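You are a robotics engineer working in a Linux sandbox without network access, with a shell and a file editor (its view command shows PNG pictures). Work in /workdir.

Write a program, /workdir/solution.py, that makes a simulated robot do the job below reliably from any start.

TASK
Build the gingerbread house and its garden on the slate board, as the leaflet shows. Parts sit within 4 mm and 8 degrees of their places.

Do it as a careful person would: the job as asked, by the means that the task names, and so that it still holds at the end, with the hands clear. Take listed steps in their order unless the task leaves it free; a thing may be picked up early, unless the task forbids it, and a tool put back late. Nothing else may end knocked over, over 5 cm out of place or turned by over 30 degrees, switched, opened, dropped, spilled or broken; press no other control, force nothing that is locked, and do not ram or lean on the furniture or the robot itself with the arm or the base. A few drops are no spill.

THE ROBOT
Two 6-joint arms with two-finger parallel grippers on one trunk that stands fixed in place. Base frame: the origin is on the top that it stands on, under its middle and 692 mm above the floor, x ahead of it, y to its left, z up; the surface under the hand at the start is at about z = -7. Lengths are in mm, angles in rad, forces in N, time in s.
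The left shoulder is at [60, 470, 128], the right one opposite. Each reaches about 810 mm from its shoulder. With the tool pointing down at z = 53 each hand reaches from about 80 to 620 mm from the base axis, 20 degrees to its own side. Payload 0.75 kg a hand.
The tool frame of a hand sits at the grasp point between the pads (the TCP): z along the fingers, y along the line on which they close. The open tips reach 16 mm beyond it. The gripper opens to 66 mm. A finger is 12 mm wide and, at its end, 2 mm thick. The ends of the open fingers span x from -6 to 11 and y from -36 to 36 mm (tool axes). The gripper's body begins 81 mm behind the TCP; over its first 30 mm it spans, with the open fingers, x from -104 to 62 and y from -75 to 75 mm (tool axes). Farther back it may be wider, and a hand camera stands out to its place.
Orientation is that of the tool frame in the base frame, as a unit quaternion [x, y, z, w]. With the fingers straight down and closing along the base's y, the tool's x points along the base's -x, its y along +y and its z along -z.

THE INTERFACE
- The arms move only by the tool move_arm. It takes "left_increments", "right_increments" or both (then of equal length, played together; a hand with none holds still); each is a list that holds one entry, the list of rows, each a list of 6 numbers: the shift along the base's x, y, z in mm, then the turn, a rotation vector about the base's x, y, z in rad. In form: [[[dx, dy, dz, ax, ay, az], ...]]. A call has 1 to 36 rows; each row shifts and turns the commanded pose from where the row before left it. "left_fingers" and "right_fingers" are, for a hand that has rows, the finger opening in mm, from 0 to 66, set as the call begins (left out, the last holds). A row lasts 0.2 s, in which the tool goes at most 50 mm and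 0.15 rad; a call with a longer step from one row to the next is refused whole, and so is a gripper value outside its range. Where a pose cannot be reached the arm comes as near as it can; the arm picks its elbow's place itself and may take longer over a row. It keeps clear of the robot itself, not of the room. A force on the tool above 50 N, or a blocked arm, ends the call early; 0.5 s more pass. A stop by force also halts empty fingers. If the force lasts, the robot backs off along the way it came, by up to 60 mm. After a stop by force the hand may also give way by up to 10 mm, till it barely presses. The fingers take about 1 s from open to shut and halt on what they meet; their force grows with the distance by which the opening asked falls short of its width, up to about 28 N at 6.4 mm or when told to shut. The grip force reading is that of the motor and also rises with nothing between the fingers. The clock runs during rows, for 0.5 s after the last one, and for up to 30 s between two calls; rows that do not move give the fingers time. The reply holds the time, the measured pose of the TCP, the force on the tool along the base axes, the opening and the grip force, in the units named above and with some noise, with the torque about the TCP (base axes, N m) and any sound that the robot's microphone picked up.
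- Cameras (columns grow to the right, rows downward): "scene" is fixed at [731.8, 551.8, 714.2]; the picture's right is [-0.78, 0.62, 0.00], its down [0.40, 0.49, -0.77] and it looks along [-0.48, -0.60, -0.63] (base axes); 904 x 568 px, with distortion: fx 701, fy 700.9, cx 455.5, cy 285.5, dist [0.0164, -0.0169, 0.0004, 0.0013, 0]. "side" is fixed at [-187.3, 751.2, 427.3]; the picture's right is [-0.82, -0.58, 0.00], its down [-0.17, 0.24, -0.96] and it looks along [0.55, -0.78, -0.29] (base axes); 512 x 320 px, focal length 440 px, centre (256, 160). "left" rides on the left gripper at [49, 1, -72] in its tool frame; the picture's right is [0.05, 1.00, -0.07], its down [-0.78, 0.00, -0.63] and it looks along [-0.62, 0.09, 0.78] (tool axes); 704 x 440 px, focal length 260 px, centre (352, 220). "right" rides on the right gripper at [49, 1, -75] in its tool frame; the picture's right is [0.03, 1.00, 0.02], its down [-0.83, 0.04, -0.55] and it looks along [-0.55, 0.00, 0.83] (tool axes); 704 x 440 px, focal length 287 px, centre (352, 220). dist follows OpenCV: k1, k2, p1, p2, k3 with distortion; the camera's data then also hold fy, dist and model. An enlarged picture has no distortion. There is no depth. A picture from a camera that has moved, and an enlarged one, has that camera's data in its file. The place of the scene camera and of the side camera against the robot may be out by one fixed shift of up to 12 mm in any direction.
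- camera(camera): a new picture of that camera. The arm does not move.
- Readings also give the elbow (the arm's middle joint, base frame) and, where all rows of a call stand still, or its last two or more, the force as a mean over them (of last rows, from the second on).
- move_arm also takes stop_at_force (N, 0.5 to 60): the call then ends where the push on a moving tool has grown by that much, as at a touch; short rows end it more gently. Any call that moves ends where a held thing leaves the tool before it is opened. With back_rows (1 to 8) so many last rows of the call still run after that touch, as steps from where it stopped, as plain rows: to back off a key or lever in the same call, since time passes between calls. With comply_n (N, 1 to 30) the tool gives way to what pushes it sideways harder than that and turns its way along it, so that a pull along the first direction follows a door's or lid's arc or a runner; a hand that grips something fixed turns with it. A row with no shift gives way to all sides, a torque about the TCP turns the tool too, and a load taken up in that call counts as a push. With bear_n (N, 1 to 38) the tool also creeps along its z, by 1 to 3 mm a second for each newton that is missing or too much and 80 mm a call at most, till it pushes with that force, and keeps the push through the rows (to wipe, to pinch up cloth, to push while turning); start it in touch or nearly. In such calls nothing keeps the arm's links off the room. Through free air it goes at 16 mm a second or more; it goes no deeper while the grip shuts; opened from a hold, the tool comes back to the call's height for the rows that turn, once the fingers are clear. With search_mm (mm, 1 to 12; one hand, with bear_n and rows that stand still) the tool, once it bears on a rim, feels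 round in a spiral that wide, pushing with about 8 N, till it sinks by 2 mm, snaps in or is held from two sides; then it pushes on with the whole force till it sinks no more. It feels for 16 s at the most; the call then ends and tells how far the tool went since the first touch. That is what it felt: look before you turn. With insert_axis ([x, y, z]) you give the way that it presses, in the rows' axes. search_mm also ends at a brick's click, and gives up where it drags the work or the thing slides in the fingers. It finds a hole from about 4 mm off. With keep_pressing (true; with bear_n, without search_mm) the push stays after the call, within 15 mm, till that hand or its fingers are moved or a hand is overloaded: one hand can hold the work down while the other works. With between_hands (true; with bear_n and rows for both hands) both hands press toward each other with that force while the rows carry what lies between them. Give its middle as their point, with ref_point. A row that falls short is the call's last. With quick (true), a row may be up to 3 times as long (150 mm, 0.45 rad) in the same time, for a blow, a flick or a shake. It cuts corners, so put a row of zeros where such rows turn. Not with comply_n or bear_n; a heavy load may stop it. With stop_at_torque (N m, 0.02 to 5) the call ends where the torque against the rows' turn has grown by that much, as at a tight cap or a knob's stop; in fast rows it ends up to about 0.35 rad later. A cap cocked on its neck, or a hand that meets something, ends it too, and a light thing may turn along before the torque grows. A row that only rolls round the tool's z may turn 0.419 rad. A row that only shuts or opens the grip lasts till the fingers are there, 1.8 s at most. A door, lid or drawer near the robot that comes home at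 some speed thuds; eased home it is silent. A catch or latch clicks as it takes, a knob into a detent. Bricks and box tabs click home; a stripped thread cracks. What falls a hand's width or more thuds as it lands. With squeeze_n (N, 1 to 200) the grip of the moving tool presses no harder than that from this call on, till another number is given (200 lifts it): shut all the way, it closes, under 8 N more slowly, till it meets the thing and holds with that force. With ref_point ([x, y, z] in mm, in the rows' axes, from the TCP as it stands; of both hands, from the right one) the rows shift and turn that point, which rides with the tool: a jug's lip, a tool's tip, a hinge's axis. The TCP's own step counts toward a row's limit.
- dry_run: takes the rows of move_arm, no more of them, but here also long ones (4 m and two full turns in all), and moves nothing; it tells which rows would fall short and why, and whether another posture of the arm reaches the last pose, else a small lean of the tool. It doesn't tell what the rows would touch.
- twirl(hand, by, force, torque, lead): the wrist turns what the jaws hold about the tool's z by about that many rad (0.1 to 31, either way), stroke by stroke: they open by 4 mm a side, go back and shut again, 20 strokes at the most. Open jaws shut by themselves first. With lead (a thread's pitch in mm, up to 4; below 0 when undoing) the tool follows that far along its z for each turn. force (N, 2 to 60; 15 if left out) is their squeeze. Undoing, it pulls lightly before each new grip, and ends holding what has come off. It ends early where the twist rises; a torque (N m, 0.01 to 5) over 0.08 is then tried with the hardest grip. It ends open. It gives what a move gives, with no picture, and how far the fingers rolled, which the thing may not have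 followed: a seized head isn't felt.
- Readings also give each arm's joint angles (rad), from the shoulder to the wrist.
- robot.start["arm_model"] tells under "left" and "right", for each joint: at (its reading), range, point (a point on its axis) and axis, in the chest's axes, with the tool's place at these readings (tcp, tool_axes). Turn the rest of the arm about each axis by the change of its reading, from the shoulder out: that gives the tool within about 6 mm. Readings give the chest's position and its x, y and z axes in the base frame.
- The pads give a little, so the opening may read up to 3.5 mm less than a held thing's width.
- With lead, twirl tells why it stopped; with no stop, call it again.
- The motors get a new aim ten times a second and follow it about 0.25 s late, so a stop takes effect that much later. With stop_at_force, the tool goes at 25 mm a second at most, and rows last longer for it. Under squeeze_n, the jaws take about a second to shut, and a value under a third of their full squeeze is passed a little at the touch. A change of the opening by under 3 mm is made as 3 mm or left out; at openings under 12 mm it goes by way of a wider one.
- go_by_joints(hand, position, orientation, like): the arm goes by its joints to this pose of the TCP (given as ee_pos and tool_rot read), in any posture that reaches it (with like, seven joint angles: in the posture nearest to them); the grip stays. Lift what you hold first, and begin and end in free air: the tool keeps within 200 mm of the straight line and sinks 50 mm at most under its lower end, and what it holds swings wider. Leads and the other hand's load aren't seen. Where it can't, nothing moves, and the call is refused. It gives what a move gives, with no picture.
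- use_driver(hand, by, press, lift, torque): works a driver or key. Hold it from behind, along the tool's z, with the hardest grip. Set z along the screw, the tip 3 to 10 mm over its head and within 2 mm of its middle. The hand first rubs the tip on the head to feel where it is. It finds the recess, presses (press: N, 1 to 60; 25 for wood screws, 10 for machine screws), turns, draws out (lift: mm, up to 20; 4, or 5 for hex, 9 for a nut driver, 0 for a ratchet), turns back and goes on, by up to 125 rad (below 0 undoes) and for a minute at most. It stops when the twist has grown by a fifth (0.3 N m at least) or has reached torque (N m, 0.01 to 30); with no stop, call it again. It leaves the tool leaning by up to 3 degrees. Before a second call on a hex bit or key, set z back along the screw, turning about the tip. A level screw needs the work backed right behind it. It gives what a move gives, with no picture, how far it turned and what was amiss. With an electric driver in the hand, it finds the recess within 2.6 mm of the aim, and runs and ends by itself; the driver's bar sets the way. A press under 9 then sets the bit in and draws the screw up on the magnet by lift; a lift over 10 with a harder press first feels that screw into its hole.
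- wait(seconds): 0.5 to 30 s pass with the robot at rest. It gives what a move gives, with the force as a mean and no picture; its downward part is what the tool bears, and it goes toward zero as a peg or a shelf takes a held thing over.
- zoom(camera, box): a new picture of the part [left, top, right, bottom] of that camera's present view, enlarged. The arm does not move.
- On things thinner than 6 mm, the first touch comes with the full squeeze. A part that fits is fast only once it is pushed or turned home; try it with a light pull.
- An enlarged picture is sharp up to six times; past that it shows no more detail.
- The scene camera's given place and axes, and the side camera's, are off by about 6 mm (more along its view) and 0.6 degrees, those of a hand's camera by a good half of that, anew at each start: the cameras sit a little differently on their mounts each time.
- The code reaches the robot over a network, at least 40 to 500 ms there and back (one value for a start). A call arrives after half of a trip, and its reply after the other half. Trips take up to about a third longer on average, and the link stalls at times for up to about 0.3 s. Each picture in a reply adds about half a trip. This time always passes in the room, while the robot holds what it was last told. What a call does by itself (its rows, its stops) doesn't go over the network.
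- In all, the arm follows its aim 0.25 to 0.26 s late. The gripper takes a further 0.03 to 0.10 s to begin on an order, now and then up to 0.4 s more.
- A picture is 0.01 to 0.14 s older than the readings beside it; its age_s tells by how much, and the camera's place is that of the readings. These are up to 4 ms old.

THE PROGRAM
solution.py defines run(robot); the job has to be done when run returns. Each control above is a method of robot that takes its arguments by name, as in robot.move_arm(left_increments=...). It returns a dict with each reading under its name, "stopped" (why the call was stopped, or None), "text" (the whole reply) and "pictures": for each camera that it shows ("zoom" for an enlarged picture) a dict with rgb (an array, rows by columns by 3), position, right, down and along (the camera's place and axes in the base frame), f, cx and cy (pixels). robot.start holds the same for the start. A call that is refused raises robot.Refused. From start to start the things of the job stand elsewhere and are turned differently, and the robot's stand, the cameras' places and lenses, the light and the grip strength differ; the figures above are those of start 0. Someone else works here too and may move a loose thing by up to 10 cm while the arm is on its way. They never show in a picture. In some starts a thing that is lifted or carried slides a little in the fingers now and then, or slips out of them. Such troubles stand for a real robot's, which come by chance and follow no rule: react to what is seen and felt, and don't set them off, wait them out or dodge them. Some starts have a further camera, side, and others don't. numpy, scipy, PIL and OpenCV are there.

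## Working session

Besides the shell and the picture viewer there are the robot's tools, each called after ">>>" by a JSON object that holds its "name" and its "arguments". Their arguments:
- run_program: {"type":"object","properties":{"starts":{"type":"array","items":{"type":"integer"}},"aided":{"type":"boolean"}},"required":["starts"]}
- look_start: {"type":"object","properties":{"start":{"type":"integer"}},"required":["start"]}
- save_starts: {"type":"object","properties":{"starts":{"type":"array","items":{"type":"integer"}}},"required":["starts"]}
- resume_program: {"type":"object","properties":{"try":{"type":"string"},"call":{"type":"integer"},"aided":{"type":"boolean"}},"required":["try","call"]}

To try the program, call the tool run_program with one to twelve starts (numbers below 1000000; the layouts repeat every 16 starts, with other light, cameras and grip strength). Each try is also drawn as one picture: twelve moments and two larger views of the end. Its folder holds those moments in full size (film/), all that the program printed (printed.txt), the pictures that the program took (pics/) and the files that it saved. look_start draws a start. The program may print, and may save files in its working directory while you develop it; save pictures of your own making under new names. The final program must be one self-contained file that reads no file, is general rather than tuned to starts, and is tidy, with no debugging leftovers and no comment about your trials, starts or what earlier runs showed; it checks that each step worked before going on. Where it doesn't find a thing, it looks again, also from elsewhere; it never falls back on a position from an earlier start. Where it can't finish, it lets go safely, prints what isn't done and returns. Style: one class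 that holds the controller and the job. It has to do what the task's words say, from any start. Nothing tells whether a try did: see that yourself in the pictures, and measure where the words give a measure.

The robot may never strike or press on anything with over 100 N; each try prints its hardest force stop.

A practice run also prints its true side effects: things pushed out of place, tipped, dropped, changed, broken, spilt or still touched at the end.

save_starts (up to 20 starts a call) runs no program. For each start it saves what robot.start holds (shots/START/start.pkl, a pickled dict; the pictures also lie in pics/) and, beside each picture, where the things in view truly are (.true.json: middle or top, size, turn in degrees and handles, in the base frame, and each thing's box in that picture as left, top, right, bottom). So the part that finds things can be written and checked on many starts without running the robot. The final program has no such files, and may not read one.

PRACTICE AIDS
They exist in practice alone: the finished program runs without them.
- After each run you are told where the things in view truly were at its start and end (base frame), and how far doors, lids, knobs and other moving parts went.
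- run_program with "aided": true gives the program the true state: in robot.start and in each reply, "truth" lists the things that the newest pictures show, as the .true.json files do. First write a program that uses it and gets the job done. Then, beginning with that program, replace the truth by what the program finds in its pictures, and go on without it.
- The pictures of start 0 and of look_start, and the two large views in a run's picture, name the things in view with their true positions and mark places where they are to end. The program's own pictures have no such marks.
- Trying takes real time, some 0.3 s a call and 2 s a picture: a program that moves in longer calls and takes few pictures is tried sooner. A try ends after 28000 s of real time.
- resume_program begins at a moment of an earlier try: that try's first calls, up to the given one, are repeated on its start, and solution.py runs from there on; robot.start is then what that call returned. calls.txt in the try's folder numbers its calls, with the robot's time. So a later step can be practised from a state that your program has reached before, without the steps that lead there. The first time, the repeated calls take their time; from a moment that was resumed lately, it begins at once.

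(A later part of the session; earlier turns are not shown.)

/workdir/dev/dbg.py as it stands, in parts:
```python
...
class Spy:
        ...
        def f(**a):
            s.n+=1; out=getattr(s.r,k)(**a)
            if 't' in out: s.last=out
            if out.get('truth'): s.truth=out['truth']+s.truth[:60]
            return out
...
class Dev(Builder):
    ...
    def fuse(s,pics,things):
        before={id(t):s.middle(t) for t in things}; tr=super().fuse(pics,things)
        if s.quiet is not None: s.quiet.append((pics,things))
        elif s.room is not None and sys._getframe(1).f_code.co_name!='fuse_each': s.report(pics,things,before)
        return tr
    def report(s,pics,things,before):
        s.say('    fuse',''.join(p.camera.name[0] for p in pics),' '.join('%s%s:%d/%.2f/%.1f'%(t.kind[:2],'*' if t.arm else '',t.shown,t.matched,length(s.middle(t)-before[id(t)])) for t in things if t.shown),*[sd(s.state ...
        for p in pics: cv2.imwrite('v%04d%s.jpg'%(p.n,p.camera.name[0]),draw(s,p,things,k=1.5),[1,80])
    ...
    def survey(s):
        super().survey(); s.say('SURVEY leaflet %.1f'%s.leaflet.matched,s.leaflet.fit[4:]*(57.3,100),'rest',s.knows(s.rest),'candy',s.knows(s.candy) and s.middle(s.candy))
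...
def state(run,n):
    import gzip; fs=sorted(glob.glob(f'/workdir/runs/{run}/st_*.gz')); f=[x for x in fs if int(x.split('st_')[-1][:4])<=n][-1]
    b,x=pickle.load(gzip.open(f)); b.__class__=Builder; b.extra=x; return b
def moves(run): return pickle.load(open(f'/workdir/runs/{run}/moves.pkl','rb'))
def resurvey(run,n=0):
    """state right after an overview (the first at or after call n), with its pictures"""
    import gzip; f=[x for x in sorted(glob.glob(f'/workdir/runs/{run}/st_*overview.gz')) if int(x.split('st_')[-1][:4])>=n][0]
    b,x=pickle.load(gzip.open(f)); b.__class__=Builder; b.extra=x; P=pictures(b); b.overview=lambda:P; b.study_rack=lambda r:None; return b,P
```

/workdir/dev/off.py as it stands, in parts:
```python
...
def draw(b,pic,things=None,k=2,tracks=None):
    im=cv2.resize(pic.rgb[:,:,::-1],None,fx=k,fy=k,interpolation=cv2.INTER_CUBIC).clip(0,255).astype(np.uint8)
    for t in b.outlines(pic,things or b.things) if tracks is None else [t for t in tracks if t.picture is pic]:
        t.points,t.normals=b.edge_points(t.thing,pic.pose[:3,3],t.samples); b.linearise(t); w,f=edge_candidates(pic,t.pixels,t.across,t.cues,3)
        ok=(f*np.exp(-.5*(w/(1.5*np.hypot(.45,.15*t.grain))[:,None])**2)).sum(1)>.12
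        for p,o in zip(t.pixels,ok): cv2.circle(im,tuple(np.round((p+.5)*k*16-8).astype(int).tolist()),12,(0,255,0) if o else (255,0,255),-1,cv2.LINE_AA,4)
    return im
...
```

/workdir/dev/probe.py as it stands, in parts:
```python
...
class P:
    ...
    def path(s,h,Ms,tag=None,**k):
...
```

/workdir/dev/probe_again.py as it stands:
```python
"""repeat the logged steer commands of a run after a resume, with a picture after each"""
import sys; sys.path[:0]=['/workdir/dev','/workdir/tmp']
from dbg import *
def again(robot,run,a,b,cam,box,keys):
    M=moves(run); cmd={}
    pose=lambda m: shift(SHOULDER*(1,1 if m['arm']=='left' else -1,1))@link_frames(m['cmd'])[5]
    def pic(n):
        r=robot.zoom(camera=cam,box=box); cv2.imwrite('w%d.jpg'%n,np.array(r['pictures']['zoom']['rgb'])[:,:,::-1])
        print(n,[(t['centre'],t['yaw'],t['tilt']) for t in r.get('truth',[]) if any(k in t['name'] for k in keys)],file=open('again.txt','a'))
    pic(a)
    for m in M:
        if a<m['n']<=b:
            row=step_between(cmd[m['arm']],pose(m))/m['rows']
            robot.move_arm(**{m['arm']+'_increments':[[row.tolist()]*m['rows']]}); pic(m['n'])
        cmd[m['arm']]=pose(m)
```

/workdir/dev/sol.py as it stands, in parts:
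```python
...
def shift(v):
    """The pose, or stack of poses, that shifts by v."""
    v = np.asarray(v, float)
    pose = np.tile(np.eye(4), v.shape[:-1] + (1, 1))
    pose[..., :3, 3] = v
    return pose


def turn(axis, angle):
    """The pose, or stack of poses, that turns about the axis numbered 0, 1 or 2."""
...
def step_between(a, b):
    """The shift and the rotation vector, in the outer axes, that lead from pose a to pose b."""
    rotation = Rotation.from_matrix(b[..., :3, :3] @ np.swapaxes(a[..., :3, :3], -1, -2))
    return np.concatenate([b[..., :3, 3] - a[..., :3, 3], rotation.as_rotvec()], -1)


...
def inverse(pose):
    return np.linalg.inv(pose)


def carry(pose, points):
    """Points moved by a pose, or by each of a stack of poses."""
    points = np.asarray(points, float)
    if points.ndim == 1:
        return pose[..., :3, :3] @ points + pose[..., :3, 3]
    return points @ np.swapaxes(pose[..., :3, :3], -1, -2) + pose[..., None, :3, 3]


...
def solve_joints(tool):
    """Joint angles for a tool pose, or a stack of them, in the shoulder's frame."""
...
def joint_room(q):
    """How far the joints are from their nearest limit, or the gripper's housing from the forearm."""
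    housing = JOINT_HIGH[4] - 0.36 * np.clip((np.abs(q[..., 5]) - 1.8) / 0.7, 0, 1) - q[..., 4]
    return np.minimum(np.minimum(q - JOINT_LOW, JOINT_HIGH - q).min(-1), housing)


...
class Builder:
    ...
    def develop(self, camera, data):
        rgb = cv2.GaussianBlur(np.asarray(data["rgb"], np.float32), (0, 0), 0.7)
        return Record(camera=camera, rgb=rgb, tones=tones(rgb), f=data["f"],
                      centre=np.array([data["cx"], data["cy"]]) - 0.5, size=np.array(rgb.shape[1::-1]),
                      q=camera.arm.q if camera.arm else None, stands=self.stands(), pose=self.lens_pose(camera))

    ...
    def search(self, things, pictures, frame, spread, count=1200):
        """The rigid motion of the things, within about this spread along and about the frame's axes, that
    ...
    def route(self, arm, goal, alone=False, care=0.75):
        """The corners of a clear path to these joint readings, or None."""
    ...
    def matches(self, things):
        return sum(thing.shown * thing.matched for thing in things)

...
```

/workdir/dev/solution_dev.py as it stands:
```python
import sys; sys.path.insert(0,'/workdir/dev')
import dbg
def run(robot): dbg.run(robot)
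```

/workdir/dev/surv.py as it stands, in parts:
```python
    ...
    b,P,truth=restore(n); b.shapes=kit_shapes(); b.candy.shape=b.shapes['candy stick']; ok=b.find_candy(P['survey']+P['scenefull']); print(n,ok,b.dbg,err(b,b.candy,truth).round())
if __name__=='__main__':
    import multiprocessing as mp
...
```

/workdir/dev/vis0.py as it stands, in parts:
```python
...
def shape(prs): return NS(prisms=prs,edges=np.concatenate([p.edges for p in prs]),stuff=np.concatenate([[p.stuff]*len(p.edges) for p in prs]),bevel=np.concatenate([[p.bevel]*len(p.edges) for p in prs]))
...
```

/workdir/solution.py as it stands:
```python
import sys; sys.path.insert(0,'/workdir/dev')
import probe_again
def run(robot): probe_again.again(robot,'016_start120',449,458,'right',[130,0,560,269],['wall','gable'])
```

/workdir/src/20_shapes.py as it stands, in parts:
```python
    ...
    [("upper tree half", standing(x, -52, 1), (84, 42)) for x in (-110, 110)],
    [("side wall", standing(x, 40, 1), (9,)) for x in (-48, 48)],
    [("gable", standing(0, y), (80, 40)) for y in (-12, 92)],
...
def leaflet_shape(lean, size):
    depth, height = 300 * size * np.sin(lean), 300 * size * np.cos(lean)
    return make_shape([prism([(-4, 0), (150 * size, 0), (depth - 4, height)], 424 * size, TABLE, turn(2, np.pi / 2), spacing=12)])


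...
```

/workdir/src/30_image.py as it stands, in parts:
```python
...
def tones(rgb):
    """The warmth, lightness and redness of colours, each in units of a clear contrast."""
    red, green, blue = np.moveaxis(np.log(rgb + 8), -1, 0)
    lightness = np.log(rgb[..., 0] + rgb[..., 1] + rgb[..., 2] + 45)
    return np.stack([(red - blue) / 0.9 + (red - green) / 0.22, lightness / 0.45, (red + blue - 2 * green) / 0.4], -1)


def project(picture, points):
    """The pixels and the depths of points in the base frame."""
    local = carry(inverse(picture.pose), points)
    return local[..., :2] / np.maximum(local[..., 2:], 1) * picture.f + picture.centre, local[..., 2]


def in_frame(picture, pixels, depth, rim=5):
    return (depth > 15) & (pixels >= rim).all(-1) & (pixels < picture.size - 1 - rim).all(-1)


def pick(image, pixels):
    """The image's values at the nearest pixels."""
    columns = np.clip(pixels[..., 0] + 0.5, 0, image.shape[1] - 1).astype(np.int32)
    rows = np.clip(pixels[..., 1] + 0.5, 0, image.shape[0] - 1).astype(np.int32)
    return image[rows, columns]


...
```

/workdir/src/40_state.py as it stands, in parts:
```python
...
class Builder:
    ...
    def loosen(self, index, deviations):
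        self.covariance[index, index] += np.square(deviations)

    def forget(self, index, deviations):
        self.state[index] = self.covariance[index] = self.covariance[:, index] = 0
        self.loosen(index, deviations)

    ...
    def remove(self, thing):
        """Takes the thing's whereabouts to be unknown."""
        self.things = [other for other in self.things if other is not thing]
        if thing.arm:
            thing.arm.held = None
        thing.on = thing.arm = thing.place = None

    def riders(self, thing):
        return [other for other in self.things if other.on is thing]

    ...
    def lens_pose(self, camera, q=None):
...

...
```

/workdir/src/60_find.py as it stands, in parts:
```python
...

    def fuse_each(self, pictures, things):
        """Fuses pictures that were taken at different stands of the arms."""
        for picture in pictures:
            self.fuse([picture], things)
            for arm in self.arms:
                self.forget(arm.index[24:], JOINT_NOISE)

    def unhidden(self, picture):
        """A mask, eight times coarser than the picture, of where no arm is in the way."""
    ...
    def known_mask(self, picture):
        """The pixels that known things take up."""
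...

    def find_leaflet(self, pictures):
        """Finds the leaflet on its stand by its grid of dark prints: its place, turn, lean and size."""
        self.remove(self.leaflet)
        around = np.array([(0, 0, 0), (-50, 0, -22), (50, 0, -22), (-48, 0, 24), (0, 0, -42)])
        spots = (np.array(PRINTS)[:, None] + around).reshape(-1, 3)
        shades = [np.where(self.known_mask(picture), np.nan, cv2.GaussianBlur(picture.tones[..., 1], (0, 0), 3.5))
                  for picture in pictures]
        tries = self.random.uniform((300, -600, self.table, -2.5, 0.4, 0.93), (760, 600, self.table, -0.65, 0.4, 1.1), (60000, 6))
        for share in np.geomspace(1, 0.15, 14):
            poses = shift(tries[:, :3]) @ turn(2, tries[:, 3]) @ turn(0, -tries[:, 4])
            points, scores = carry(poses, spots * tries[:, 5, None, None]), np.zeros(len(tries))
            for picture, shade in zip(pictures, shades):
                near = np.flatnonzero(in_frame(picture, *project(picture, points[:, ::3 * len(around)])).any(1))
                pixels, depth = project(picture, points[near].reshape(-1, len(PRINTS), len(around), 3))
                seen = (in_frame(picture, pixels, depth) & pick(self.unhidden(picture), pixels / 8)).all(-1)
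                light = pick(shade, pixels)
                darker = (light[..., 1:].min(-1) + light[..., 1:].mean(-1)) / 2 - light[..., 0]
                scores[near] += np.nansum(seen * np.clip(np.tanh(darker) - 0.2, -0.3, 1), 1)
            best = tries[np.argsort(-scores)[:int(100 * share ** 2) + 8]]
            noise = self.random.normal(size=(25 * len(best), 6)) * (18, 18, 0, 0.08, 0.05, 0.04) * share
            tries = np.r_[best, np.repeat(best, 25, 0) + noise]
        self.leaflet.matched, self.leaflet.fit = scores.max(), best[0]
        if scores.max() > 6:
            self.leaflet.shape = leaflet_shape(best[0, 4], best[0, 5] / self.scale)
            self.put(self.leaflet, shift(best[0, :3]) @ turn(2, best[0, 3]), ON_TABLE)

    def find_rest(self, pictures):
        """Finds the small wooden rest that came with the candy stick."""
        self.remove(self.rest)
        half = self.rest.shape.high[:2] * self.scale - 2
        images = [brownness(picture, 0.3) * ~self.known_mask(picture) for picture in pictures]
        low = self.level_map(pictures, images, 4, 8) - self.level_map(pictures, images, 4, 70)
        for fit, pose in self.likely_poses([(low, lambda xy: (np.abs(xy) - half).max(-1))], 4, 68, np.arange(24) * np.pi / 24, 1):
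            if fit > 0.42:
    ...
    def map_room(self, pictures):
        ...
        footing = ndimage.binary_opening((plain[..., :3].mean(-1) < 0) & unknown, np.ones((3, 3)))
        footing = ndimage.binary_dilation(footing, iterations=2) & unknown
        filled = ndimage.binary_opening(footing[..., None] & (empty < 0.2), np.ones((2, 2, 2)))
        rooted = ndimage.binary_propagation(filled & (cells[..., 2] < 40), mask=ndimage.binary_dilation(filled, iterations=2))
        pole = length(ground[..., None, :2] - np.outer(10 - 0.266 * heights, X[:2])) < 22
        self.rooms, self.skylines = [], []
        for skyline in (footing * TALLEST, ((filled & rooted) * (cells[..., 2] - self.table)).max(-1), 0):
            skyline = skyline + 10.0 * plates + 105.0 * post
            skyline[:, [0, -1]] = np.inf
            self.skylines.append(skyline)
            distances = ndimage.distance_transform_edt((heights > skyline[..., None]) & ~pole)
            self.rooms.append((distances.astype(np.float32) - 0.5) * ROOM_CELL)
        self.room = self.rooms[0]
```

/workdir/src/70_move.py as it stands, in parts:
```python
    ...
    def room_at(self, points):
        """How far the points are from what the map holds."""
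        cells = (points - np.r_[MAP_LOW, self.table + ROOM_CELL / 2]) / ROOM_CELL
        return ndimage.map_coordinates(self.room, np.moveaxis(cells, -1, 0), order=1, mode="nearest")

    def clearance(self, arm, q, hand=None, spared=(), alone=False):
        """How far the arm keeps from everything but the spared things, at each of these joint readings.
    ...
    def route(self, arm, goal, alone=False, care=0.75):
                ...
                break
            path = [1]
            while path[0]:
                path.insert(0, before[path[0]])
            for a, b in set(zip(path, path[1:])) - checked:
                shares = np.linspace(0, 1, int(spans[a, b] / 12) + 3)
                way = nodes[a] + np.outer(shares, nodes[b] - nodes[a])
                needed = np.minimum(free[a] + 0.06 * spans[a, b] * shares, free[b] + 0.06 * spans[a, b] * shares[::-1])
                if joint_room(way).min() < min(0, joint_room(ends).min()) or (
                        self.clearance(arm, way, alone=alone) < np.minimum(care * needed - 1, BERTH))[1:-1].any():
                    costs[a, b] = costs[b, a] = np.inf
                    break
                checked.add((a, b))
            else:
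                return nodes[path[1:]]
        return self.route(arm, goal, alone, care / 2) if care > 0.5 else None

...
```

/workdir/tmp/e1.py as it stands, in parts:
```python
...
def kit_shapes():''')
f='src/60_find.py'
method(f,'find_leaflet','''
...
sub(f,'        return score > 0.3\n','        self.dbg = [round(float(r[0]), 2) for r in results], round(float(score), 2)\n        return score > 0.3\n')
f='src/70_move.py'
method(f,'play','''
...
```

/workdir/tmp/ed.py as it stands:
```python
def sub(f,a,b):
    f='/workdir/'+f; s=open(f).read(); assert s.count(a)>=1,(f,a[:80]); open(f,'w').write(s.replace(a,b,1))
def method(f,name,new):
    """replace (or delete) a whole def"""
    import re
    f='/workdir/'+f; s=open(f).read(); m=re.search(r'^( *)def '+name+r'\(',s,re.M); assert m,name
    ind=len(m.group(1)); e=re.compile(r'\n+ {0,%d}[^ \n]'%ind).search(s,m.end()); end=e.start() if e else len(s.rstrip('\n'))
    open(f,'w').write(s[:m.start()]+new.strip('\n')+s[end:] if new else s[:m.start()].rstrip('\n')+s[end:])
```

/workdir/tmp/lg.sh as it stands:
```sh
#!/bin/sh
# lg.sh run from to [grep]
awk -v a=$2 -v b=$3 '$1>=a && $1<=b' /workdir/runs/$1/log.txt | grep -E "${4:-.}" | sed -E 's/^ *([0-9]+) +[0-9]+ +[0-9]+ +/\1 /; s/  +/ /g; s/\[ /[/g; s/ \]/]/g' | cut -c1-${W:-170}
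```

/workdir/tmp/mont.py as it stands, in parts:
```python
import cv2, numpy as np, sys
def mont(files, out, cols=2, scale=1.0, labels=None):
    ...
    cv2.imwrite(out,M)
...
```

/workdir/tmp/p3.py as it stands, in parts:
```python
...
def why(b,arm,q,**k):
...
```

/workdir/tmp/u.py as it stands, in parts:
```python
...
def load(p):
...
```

View /workdir/tmp/a.png

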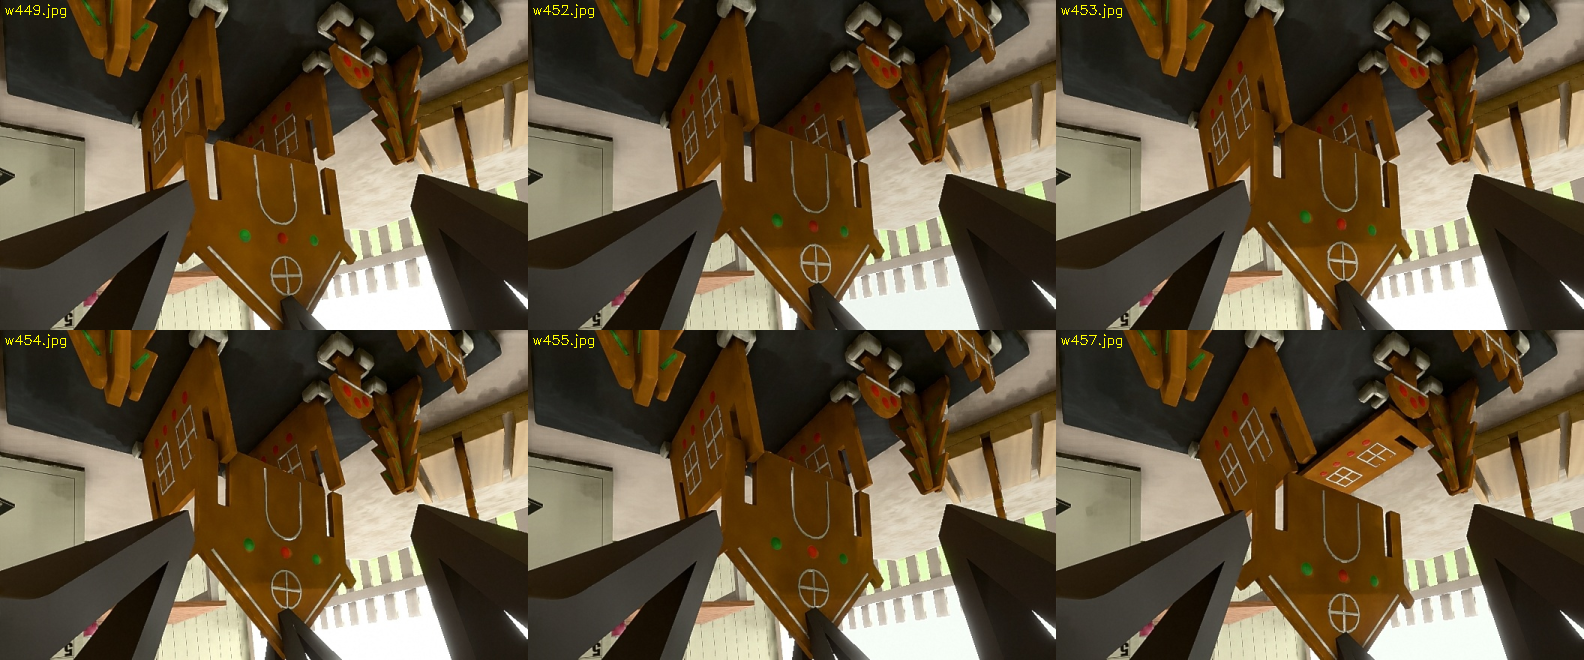

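```bash
cd /workdir && cp dev/solution_dev.py solution.py
cat > tmp/q1.py <<'E'
import sys; sys.path[:0]=['dev','tmp']
from dbg import *
import json
def zoomfiles(run):
    z=[int(l.split()[0]) for l in open(f'runs/{run}/calls.txt') if l.split()[-1]=='zoom']
    return dict(zip(z,sorted(glob.glob(f'runs/{run}/pics/*zoom.png'))))
def at(b,run,n):
    for m in moves(run):
        if m['n']<=n: b.arms[m['arm']=='right'].q=m['q']
    for l in open(f'runs/{run}/log.txt'):
        w=l.split()
        if 'gap' in w and int(w[0])<=n: b.arms[w[4]=='right'].gap=float(w[w.index('gap')+1])
    for a in b.arms: b.forget(a.index[24:],JOINT_NOISE)
if __name__=='__main__':
  run='016_start120'; Zf=zoomfiles(run); ims=[]
  for n,cam in ((442,'right'),(443,'left'),(461,'right')):
   for free in (0,1):
    b=state(run,426); at(b,run,n); b.remove(b.racks[0].stock[0]) if 0 else None
    c=b.cameras[cam]; p=b.develop(c,u.load(Zf[n])); p0=p.pose
    T=[t for t in [b.board]+b.riders(b.board) if n<460 or t.kind!='side wall']
    for k in range(1+2*free):
        if free: b.loosen(c.index,[2,2,2,.008,.008,.008])
        b.fuse([p],T)
    print(n,free,' '.join('%s:%d/%.2f'%(t.kind[:2],t.shown,t.matched) for t in T if t.shown),step_between(np.eye(4),inverse(p0)@p.pose)*(1,1,1,1e3,1e3,1e3))
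    ims.append(draw(b,p,T,k=1.5))
  for a in b.arms: print(b.state[a.index]*np.r_[[1e3]*12,1,1,1,1e3,1e3,1e3,1,1,1,[1e3]*9],'\n',np.sqrt(np.diag(b.covariance))[a.index]*np.r_[[1e3]*12,1,1,1,1e3,1e3,1e3,1,1,1,[1e3]*9])
  mont(ims[:2],'tmp/a.png',2,0.8)
E
python3 tmp/q1.py
```

```text
442 0 bo:120/1.00 to:65/0.66 fe:89/0.65 lo:36/0.92 lo:13/0.77 up:14/1.00 up:124/0.87 si:227/0.66 si:150/0.95 [ 0.5 -0.3 -0.3 -0.   2.1 -0.5]
442 1 bo:124/1.00 to:65/0.68 fe:90/0.64 lo:37/0.89 lo:14/0.79 up:13/1.00 up:124/0.90 si:227/0.67 si:151/0.95 [ 0.4 -0.4 -0.4 -0.5  2.6 -0.8]
443 0 bo:119/0.90 fe:161/0.84 lo:27/1.00 up:131/0.91 si:257/0.71 [ 0.  -0.7  0.6  1.  -0.9 -1.6]
443 1 bo:119/0.91 fe:160/0.85 lo:27/1.00 up:131/0.92 si:257/0.72 [ 0.6 -0.8  0.8  0.9 -2.4 -2.8]
461 0 bo:127/0.78 to:49/0.80 lo:90/0.96 lo:62/0.65 up:23/0.96 up:81/0.25 [ 0.2 -0.  -0.6  1.4 -0.1  1.3]
461 1 bo:123/0.78 to:49/0.80 lo:91/0.98 lo:62/0.73 up:23/0.96 up:81/0.27 [-0.  -0.2 -0.8  0.9  0.2  1.6]
[ 27.5  13.3   1.8 -23.9  42.5   9.8   0.   -1.9   0.8   3.5  -0.6   0.   -0.3   1.5   2.1  -1.5 -10.9  -0.   -0.1  -1.4   7.3  -2.4  -3.3   1.3   0.    0.    0.    0.    0.    0. ] 
 [2.5 1.4 2.6 0.3 0.5 4.5 0.  1.2 2.7 0.8 0.8 nan 1.4 1.2 2.5 0.7 0.8 nan 0.2 0.1 0.2 0.4 2.6 3.6 0.7 0.7 0.7 1.  1.  1. ]
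[ 11.5   4.5   0.9  33.1 -65.1 -53.3   0.   -3.1   5.8  -0.7  -2.3   0.    1.5  -3.    0.8   2.2  -2.9  -0.   -0.8  -0.4   0.4 -10.1   2.6   0.9   0.   -0.   -0.    0.   -0.    0. ] 
 [2.5 1.9 1.7 0.4 0.4 4.3 0.  1.1 1.7 0.9 0.7 0.  1.8 1.2 2.5 1.1 0.9 nan 0.5 0.6 0.5 1.7 3.3 3.7 0.7 0.7 0.7 1.  1.  1. ]/workdir/tmp/q1.py:26: RuntimeWarning: invalid value encountered in sqrt
  for a in b.arms: print(b.state[a.index]*np.r_[[1e3]*12,1,1,1,1e3,1e3,1e3,1,1,1,[1e3]*9],'\n',np.sqrt(np.diag(b.covariance))[a.index]*np.r_[[1e3]*12,1,1,1,1e3,1e3,1e3,1,1,1,[1e3]*9])
```

```bash
cd /workdir && python3 - <<'E'
import sys; sys.path[:0]=['tmp']
from mont import *
a=cv2.imread('tmp/a.png'); a=a[:,:a.shape[1]//2]
s=cv2.imread('runs/016_start120/v0444s.jpg'); s=cv2.resize(s,None,fx=.62,fy=.62,interpolation=cv2.INTER_AREA)
mont([a,s],'tmp/b.png',2,1)
E
```

```text
(no output)
```

View /workdir/tmp/b.png

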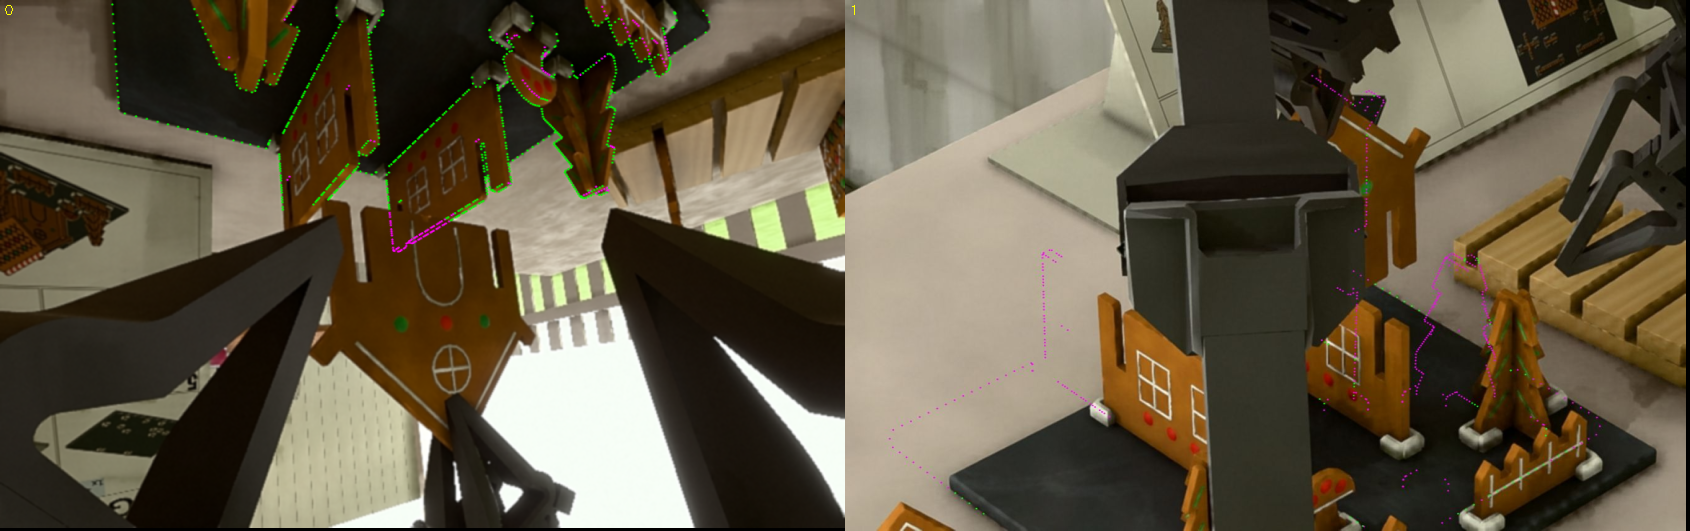

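```bash
cd /workdir
cat dev/surv.py; /usr/bin/time -v python3 - 2>&1 <<'E' | grep -E "Maximum res|Elapsed|^[a-z]" | head
import sys; sys.path[:0]=['dev','tmp']
from dbg import *
import resource
def rss(t): print(t,resource.getrusage(0).ru_maxrss//1024)
rss('import')
b,P=resurvey('016_start120'); rss('pics')
for k in('find_board','find_rack','read_rack','find_candy','find_leaflet','map_room'):
    def w(f,k):
        def g(*a): r=f(*a); rss(k); return r
        return g
    setattr(b,k,w(getattr(b,k),k))
b.survey()
E
python3 - <<'E'
import sys; sys.path[:0]=['dev','tmp']
from dbg import *
import resource
def rss(t): print(t,resource.getrusage(0).ru_maxrss//1024,end='; ')
rss('import')
b,P=resurvey('016_start120'); rss('pics')
for k in('find_board','find_rack','read_rack','find_candy','find_leaflet','map_room'):
    def w(f,k):
        def g(*a): r=f(*a); rss(k); return r
        return g
    setattr(b,k,w(getattr(b,k),k))
b.survey()
E
free -m
```

```text
"""replay first surveys of runs (prefixes) offline"""
from dbg import *
np.set_printoptions(precision=2)
def job(r):
    b,P=resurvey(r); t=time.time(); b.survey(); print(r,'%.0fs'%(time.time()-t),'%.1f'%b.leaflet.matched,b.leaflet.fit[4:],b.knows(b.rest),getattr(b,'dbg',0),b.knows(b.candy) and b.middle(b.candy).round(),flush=True)
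def old(n):
    b,P,truth=restore(n); b.shapes=kit_shapes(); b.candy.shape=b.shapes['candy stick']; ok=b.find_candy(P['survey']+P['scenefull']); print(n,ok,b.dbg,err(b,b.candy,truth).round())
if __name__=='__main__':
    import multiprocessing as mp
    if sys.argv[1]=='old': mp.Pool(2).map(old,range(96,112),1)
    else: mp.Pool(2).map(job,[os.path.basename(r) for a in sys.argv[1:] for r in sorted(glob.glob(f'/workdir/runs/{a}*'))],1)
import 92; pics 267; find_board 288; find_rack 296; find_rack 296; read_rack 296; read_rack 296; find_candy 312; find_leaflet 730; map_room 730;                total        used        free      shared  buff/cache   available
Mem:            3983         355        3536          13         322        3627
Swap:              0           0           0
```

```bash
cd /workdir && tmp/lg.sh 016_start116 604 626 | cut -c1-110; python3 - <<'E'
import sys; sys.path[:0]=['dev','tmp']
from p3 import *
for n in (619,625):
    b=state('016_start116',n); a=b.arms[0]; print(n,a.q,joint_room(a.q),why(b,a,a.q))
    for x, y, z, heading, lean, roll in STATIONS:
        an=np.radians((heading,180+lean,roll)); g=solve_joints(inverse(a.shoulder)@shift((x,y,z))@turn(2,an[0])@turn(1,an[1])@turn(0,an[2]))
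        if n==619: print(g,joint_room(g).round(2),why(b,a,g),b.route(a,g,alone=True) is not None)
E
```

```text
604 overview left 7 gap 65.6 q [-0.79 -0.56 1.92 0.43 1.28 2.4]
604 overview right 7 gap 65.5 q [0.82 -0.61 1.97 -0.48 1.22 -2.4]
607 TOLD Trouble: the board was not found
608 back_off l [-3.6 0.4 4.8] left [-0.3 -1.5 0.1 -0.4 0.1 0.1] P -7.7
609 back_off l [-8.7 -0.6 11.2] left [0.2 -1. -1.4 -0.5 0.2 0.1] P -8.7
610 back_off l [-14.9 0.5 18.4] left [-0.5 -1.3 -0.4 -0.2 -0.2 -0.3] P -9.1
611 back_off l [-15.6 0.3 19.5] left [-1.2 -1.3 -1.5 -0.1 0. -0.1] P -8.5
612 back_off l [-16.2 0.2 18.4] left [-0.9 -0.2 0.7 0.1 -0. -0.2] P -6.1
613 back_off l [-16. 1.3 20.6] left [-0.4 0.6 1. -0.1 -0.1 -0.3] P 0.3
614 back_off r [-3.9 -0.6 4.5] left [-0.5 1.5 0.2 0.2 0.1 0.] P -7.5
615 back_off r [-9.5 0.1 10.8] left [-0.1 1. 0.4 0.3 -0. -0.2] P -7.8
616 back_off r [-16.3 -1.5 19.3] left [-0.4 1. 0.8 0.4 0.2 0.] P -7.2
617 back_off r [-16.5 -1.6 19.7] left [-0.4 0.7 1. 0.1 0.1 0.1] P -8.8
618 back_off r [-16.5 -1.9 19.9] left [-0.7 0.8 -0.6 -0. 0.1 -0.1] P -7.0
619 back_off r [-16.8 -1.7 18.3] left [0.1 -0.1 -0.2 -0.3 -0.2 -0.1] P 1.1
619 TOLD Trouble: no clear way for the left arm
620 back_off l [-3.6 0.3 4.8] left [-0.3 0.7 0.6 -0. -0. 0.2] P 1.0
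621 back_off l [-8.7 1.5 11.8] left [-0.8 -0.1 -0.6 -0. 0. 0.1] P -0.0
622 back_off l [-15.8 1.3 19.4] left [-0.9 0. -0.1 -0. 0.1 0.3] P 0.2
623 back_off r [-3.8 -0.6 4.6] left [0.1 -0.5 1.1 0.2 0. -0.] P 1.2
624 back_off r [-8.9 -2. 11.7] left [0. -0.4 -1.4 0.1 0.2 -0.1] P 2.1
625 back_off r [-16. -3. 17.6] left [-0.2 0.5 -0.8 0.1 0. 0.] P 1.5
625 TOLD Trouble: no clear way for the left arm
625 Traceback (most recent call last):
619 [-1.15 -0.58  1.59  0.58  1.75  2.27] 0.06700000000000006 {'self': 38.0, 'room': -36.3}
[-0.84  0.05  1.24  0.    1.86 -0.84] 0.28 {'self': 38.0} False
[-0.95 -0.51  1.82 -0.21  1.39 -2.7 ] 0.14 {'self': 38.0, 'room': -5.8} False
[-0.54 -0.25  1.6  -0.44  1.62 -1.6 ] 0.4 {'self': 38.0} False
[-0.39 -0.38  1.69  0.18  1.38 -0.39] 0.27 {'self': 38.0} False
[-1.16 -0.03  1.34  0.42  1.58 -1.01] 0.56 {'self': 38.0} False
[-1.12 -0.04  1.36  0.01  2.07 -0.92] 0.07 {'self': 38.0} False
[-0.88  0.15  1.11  0.15  2.03  0.75] 0.11 {'self': 38.0} False
[-0.98 -0.15  1.51  0.4   1.47  1.72] 0.5 {'self': 38.0} False
[-0.79 -0.57  1.92  0.43  1.28  2.42] 0.08 {'self': 38.0, 'room': -1.2} False
625 [-1.33 -0.54  1.42  0.68  1.94  2.22] -0.019057142857142884 {'self': 38.0, 'room': -36.5}
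```

```bash
cd /workdir && PYTHONPATH=tmp python3 - <<'E'
from ed import *
# --- room border, route escape
sub('src/60_find.py','skyline[:, [0, -1]] = np.inf','skyline[:, [0, -1]] = TALLEST')
sub('src/70_move.py','''        return ndimage.map_coordinates(self.room, np.moveaxis(cells, -1, 0), order=1, mode="nearest")''',
'''        mapped = ndimage.map_coordinates(self.room, np.moveaxis(cells, -1, 0), order=1, mode="nearest")
        return np.minimum(mapped, MAP_HIGH[1] + 60 - np.abs(points[..., 1]))''')
sub('src/70_move.py','''                if joint_room(way).min() < min(0, joint_room(ends).min()) or (
                        self.clearance(arm, way, alone=alone) < np.minimum(care * needed - 1, BERTH))[1:-1].any():''',
'''                needed = np.minimum(np.minimum(care * needed, needed) - 1, BERTH)
                if joint_room(way).min() < min(0, joint_room(ends).min()) or (
                        self.clearance(arm, way, alone=alone) < needed)[1:-1].any():''')
# --- leaflet: chunks + bounds
method('src/60_find.py','find_leaflet','''
    def find_leaflet(self, pictures):
        """Finds the leaflet on its stand by its grid of dark prints: its place, turn, lean and size."""
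        self.remove(self.leaflet)
        around = np.array([(0, 0, 0), (-50, 0, -22), (50, 0, -22), (-48, 0, 24), (0, 0, -42)])
        spots = (np.array(PRINTS)[:, None] + around).reshape(-1, 3)
        shades = [np.where(self.known_mask(picture), np.nan, cv2.GaussianBlur(picture.tones[..., 1], (0, 0), 3.5))
                  for picture in pictures]

        def rate(tries):
            poses = shift(tries[:, :3]) @ turn(2, tries[:, 3]) @ turn(0, -tries[:, 4])
            points, scores = carry(poses, spots * tries[:, 5, None, None]), np.zeros(len(tries))
            for picture, shade in zip(pictures, shades):
                near = np.flatnonzero(in_frame(picture, *project(picture, points[:, ::3 * len(around)])).any(1))
                pixels, depth = project(picture, points[near].reshape(-1, len(PRINTS), len(around), 3))
                seen = (in_frame(picture, pixels, depth) & pick(self.unhidden(picture), pixels / 8)).all(-1)
                light = pick(shade, pixels)
                darker = (light[..., 1:].min(-1) + light[..., 1:].mean(-1)) / 2 - light[..., 0]
                scores[near] += np.nansum(seen * np.clip(np.tanh(darker) - 0.2, -0.3, 1), 1)
            return scores

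        tries = self.random.uniform((300, -600, self.table, -2.5, 0.4, 0.93),
                                    (760, 600, self.table, -0.65, 0.4, 1.1), (60000, 6))
        for share in np.geomspace(1, 0.15, 14):
            scores = np.concatenate([rate(some) for some in np.array_split(tries, len(tries) // 5000 + 1)])
            best = tries[np.argsort(-scores)[:int(100 * share ** 2) + 8]]
            noise = self.random.normal(size=(25 * len(best), 6)) * (18, 18, 0, 0.08, 0.05, 0.04) * share
            tries = np.r_[best, np.repeat(best, 25, 0) + noise]
        self.leaflet.matched, self.leaflet.fit = scores.max(), best[0]
        if scores.max() > 6:
            self.leaflet.shape = leaflet_shape(best[0, 4], best[0, 5] / self.scale)
            self.put(self.leaflet, shift(best[0, :3]) @ turn(2, best[0, 3]), ON_TABLE)
''')
# --- fixed cameras
sub('src/60_find.py','    def fuse_each(self','''    def find_camera(self, picture):
        """Works out how a fixed camera truly sits, from the known things in its picture."""
        camera, things = picture.camera, [thing for thing in self.things if thing.shape.stuff.any()]
        self.forget(camera.index, CAMERA_ERRORS)
        picture.pose = self.lens_pose(camera)
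        camera.mount = inverse(self.search(things, [picture], picture.pose, 3 * CAMERA_ERRORS, 3000)[0]) @ camera.mount
        self.forget(camera.index, CAMERA_ERRORS * (0.2, 0.2, 1, 0.1, 0.1, 1))
        self.fuse([picture], things)
        self.loosen(camera.index, CAMERA_ERRORS / 8)
        camera.sound = bool(self.fuse([picture], things)) and self.matches(things) > 0.6 * self.shown(things)

    def fuse_each(self''')
E
grep -n "scene\|side\b" src/*.py | grep -v "side =" | grep '"' | head -20; for r in 113 116 120 127; do python3 -c "
import json,glob
for f in glob.glob('runs/016_start$r/pics/000_s*.json'):
    d=json.load(open(f)); print(f[-30:],d['position'],d['along'],d['f'])"; done
```

```text
src/20_shapes.py:150:    [("side wall", standing(x, 40, 1), (9,)) for x in (-48, 48)],
src/20_shapes.py:152:    [("roof panel", sloping(side), ()) for side in (-1, 1)],
src/20_shapes.py:160:CLIPPED = {"toadstool": 14.4, "fence": 40.4, "lower tree half": 28.4, "side wall": 70.4}  # middle to clip's end
src/20_shapes.py:192:        "side wall": biscuit([(70, 0), (70, 80)] + slot(52, 80, 40)[::-1], [(0, 64), (34, 64), (63, 66), (58, 30)]),
src/20_shapes.py:201:        "wide rack": rack_shape(150, 43, 2 * ["side wall", "roof panel", "gable"]),
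src/30_image.py:59:    """How well the colours at pairs of pixels inside and outside an outline fit its cues, up to 1."""
src/85_look.py:22:        return pictures + [self.snap("scene")]
src/85_look.py:143:        if sum(self.examine(arm, self.outline_points(part), site[:3, 1], [[part]], ["scene"], pictures) for _ in range(2)):
src/90_job.py:79:        elif not self.examine(watcher, scene(), self.site(place)[:3, 1], groups, [arm.name, "scene"]):
6_start113/pics/000_scene.json [1097.9, -253.9, 1165.1] [-0.5404, 0.2477, -0.8041] 755.9
16_start113/pics/000_side.json [-924.3, 1350.8, 584.0] [0.6766, -0.6976, -0.2355] 439.6
6_start116/pics/000_scene.json [-732.4, 1022.3, 1209.6] [0.5746, -0.55, -0.6061] 763.5
16_start116/pics/000_side.json [51.5, 924.5, 549.0] [0.2244, -0.8473, -0.4814] 439.6
6_start120/pics/000_scene.json [-663.3, 1154.5, 1119.6] [0.5761, -0.6044, -0.5503] 748.5
16_start120/pics/000_side.json [-235.1, 1185.3, 659.7] [0.3841, -0.8306, -0.4032] 439.6
6_start127/pics/000_scene.json [-273.6, 707.1, 762.4] [0.5214, -0.6281, -0.5776] 722.9
16_start127/pics/000_side.json [-1676.0, 1911.1, 1229.6] [0.6698, -0.645, -0.3679] 439.6
```

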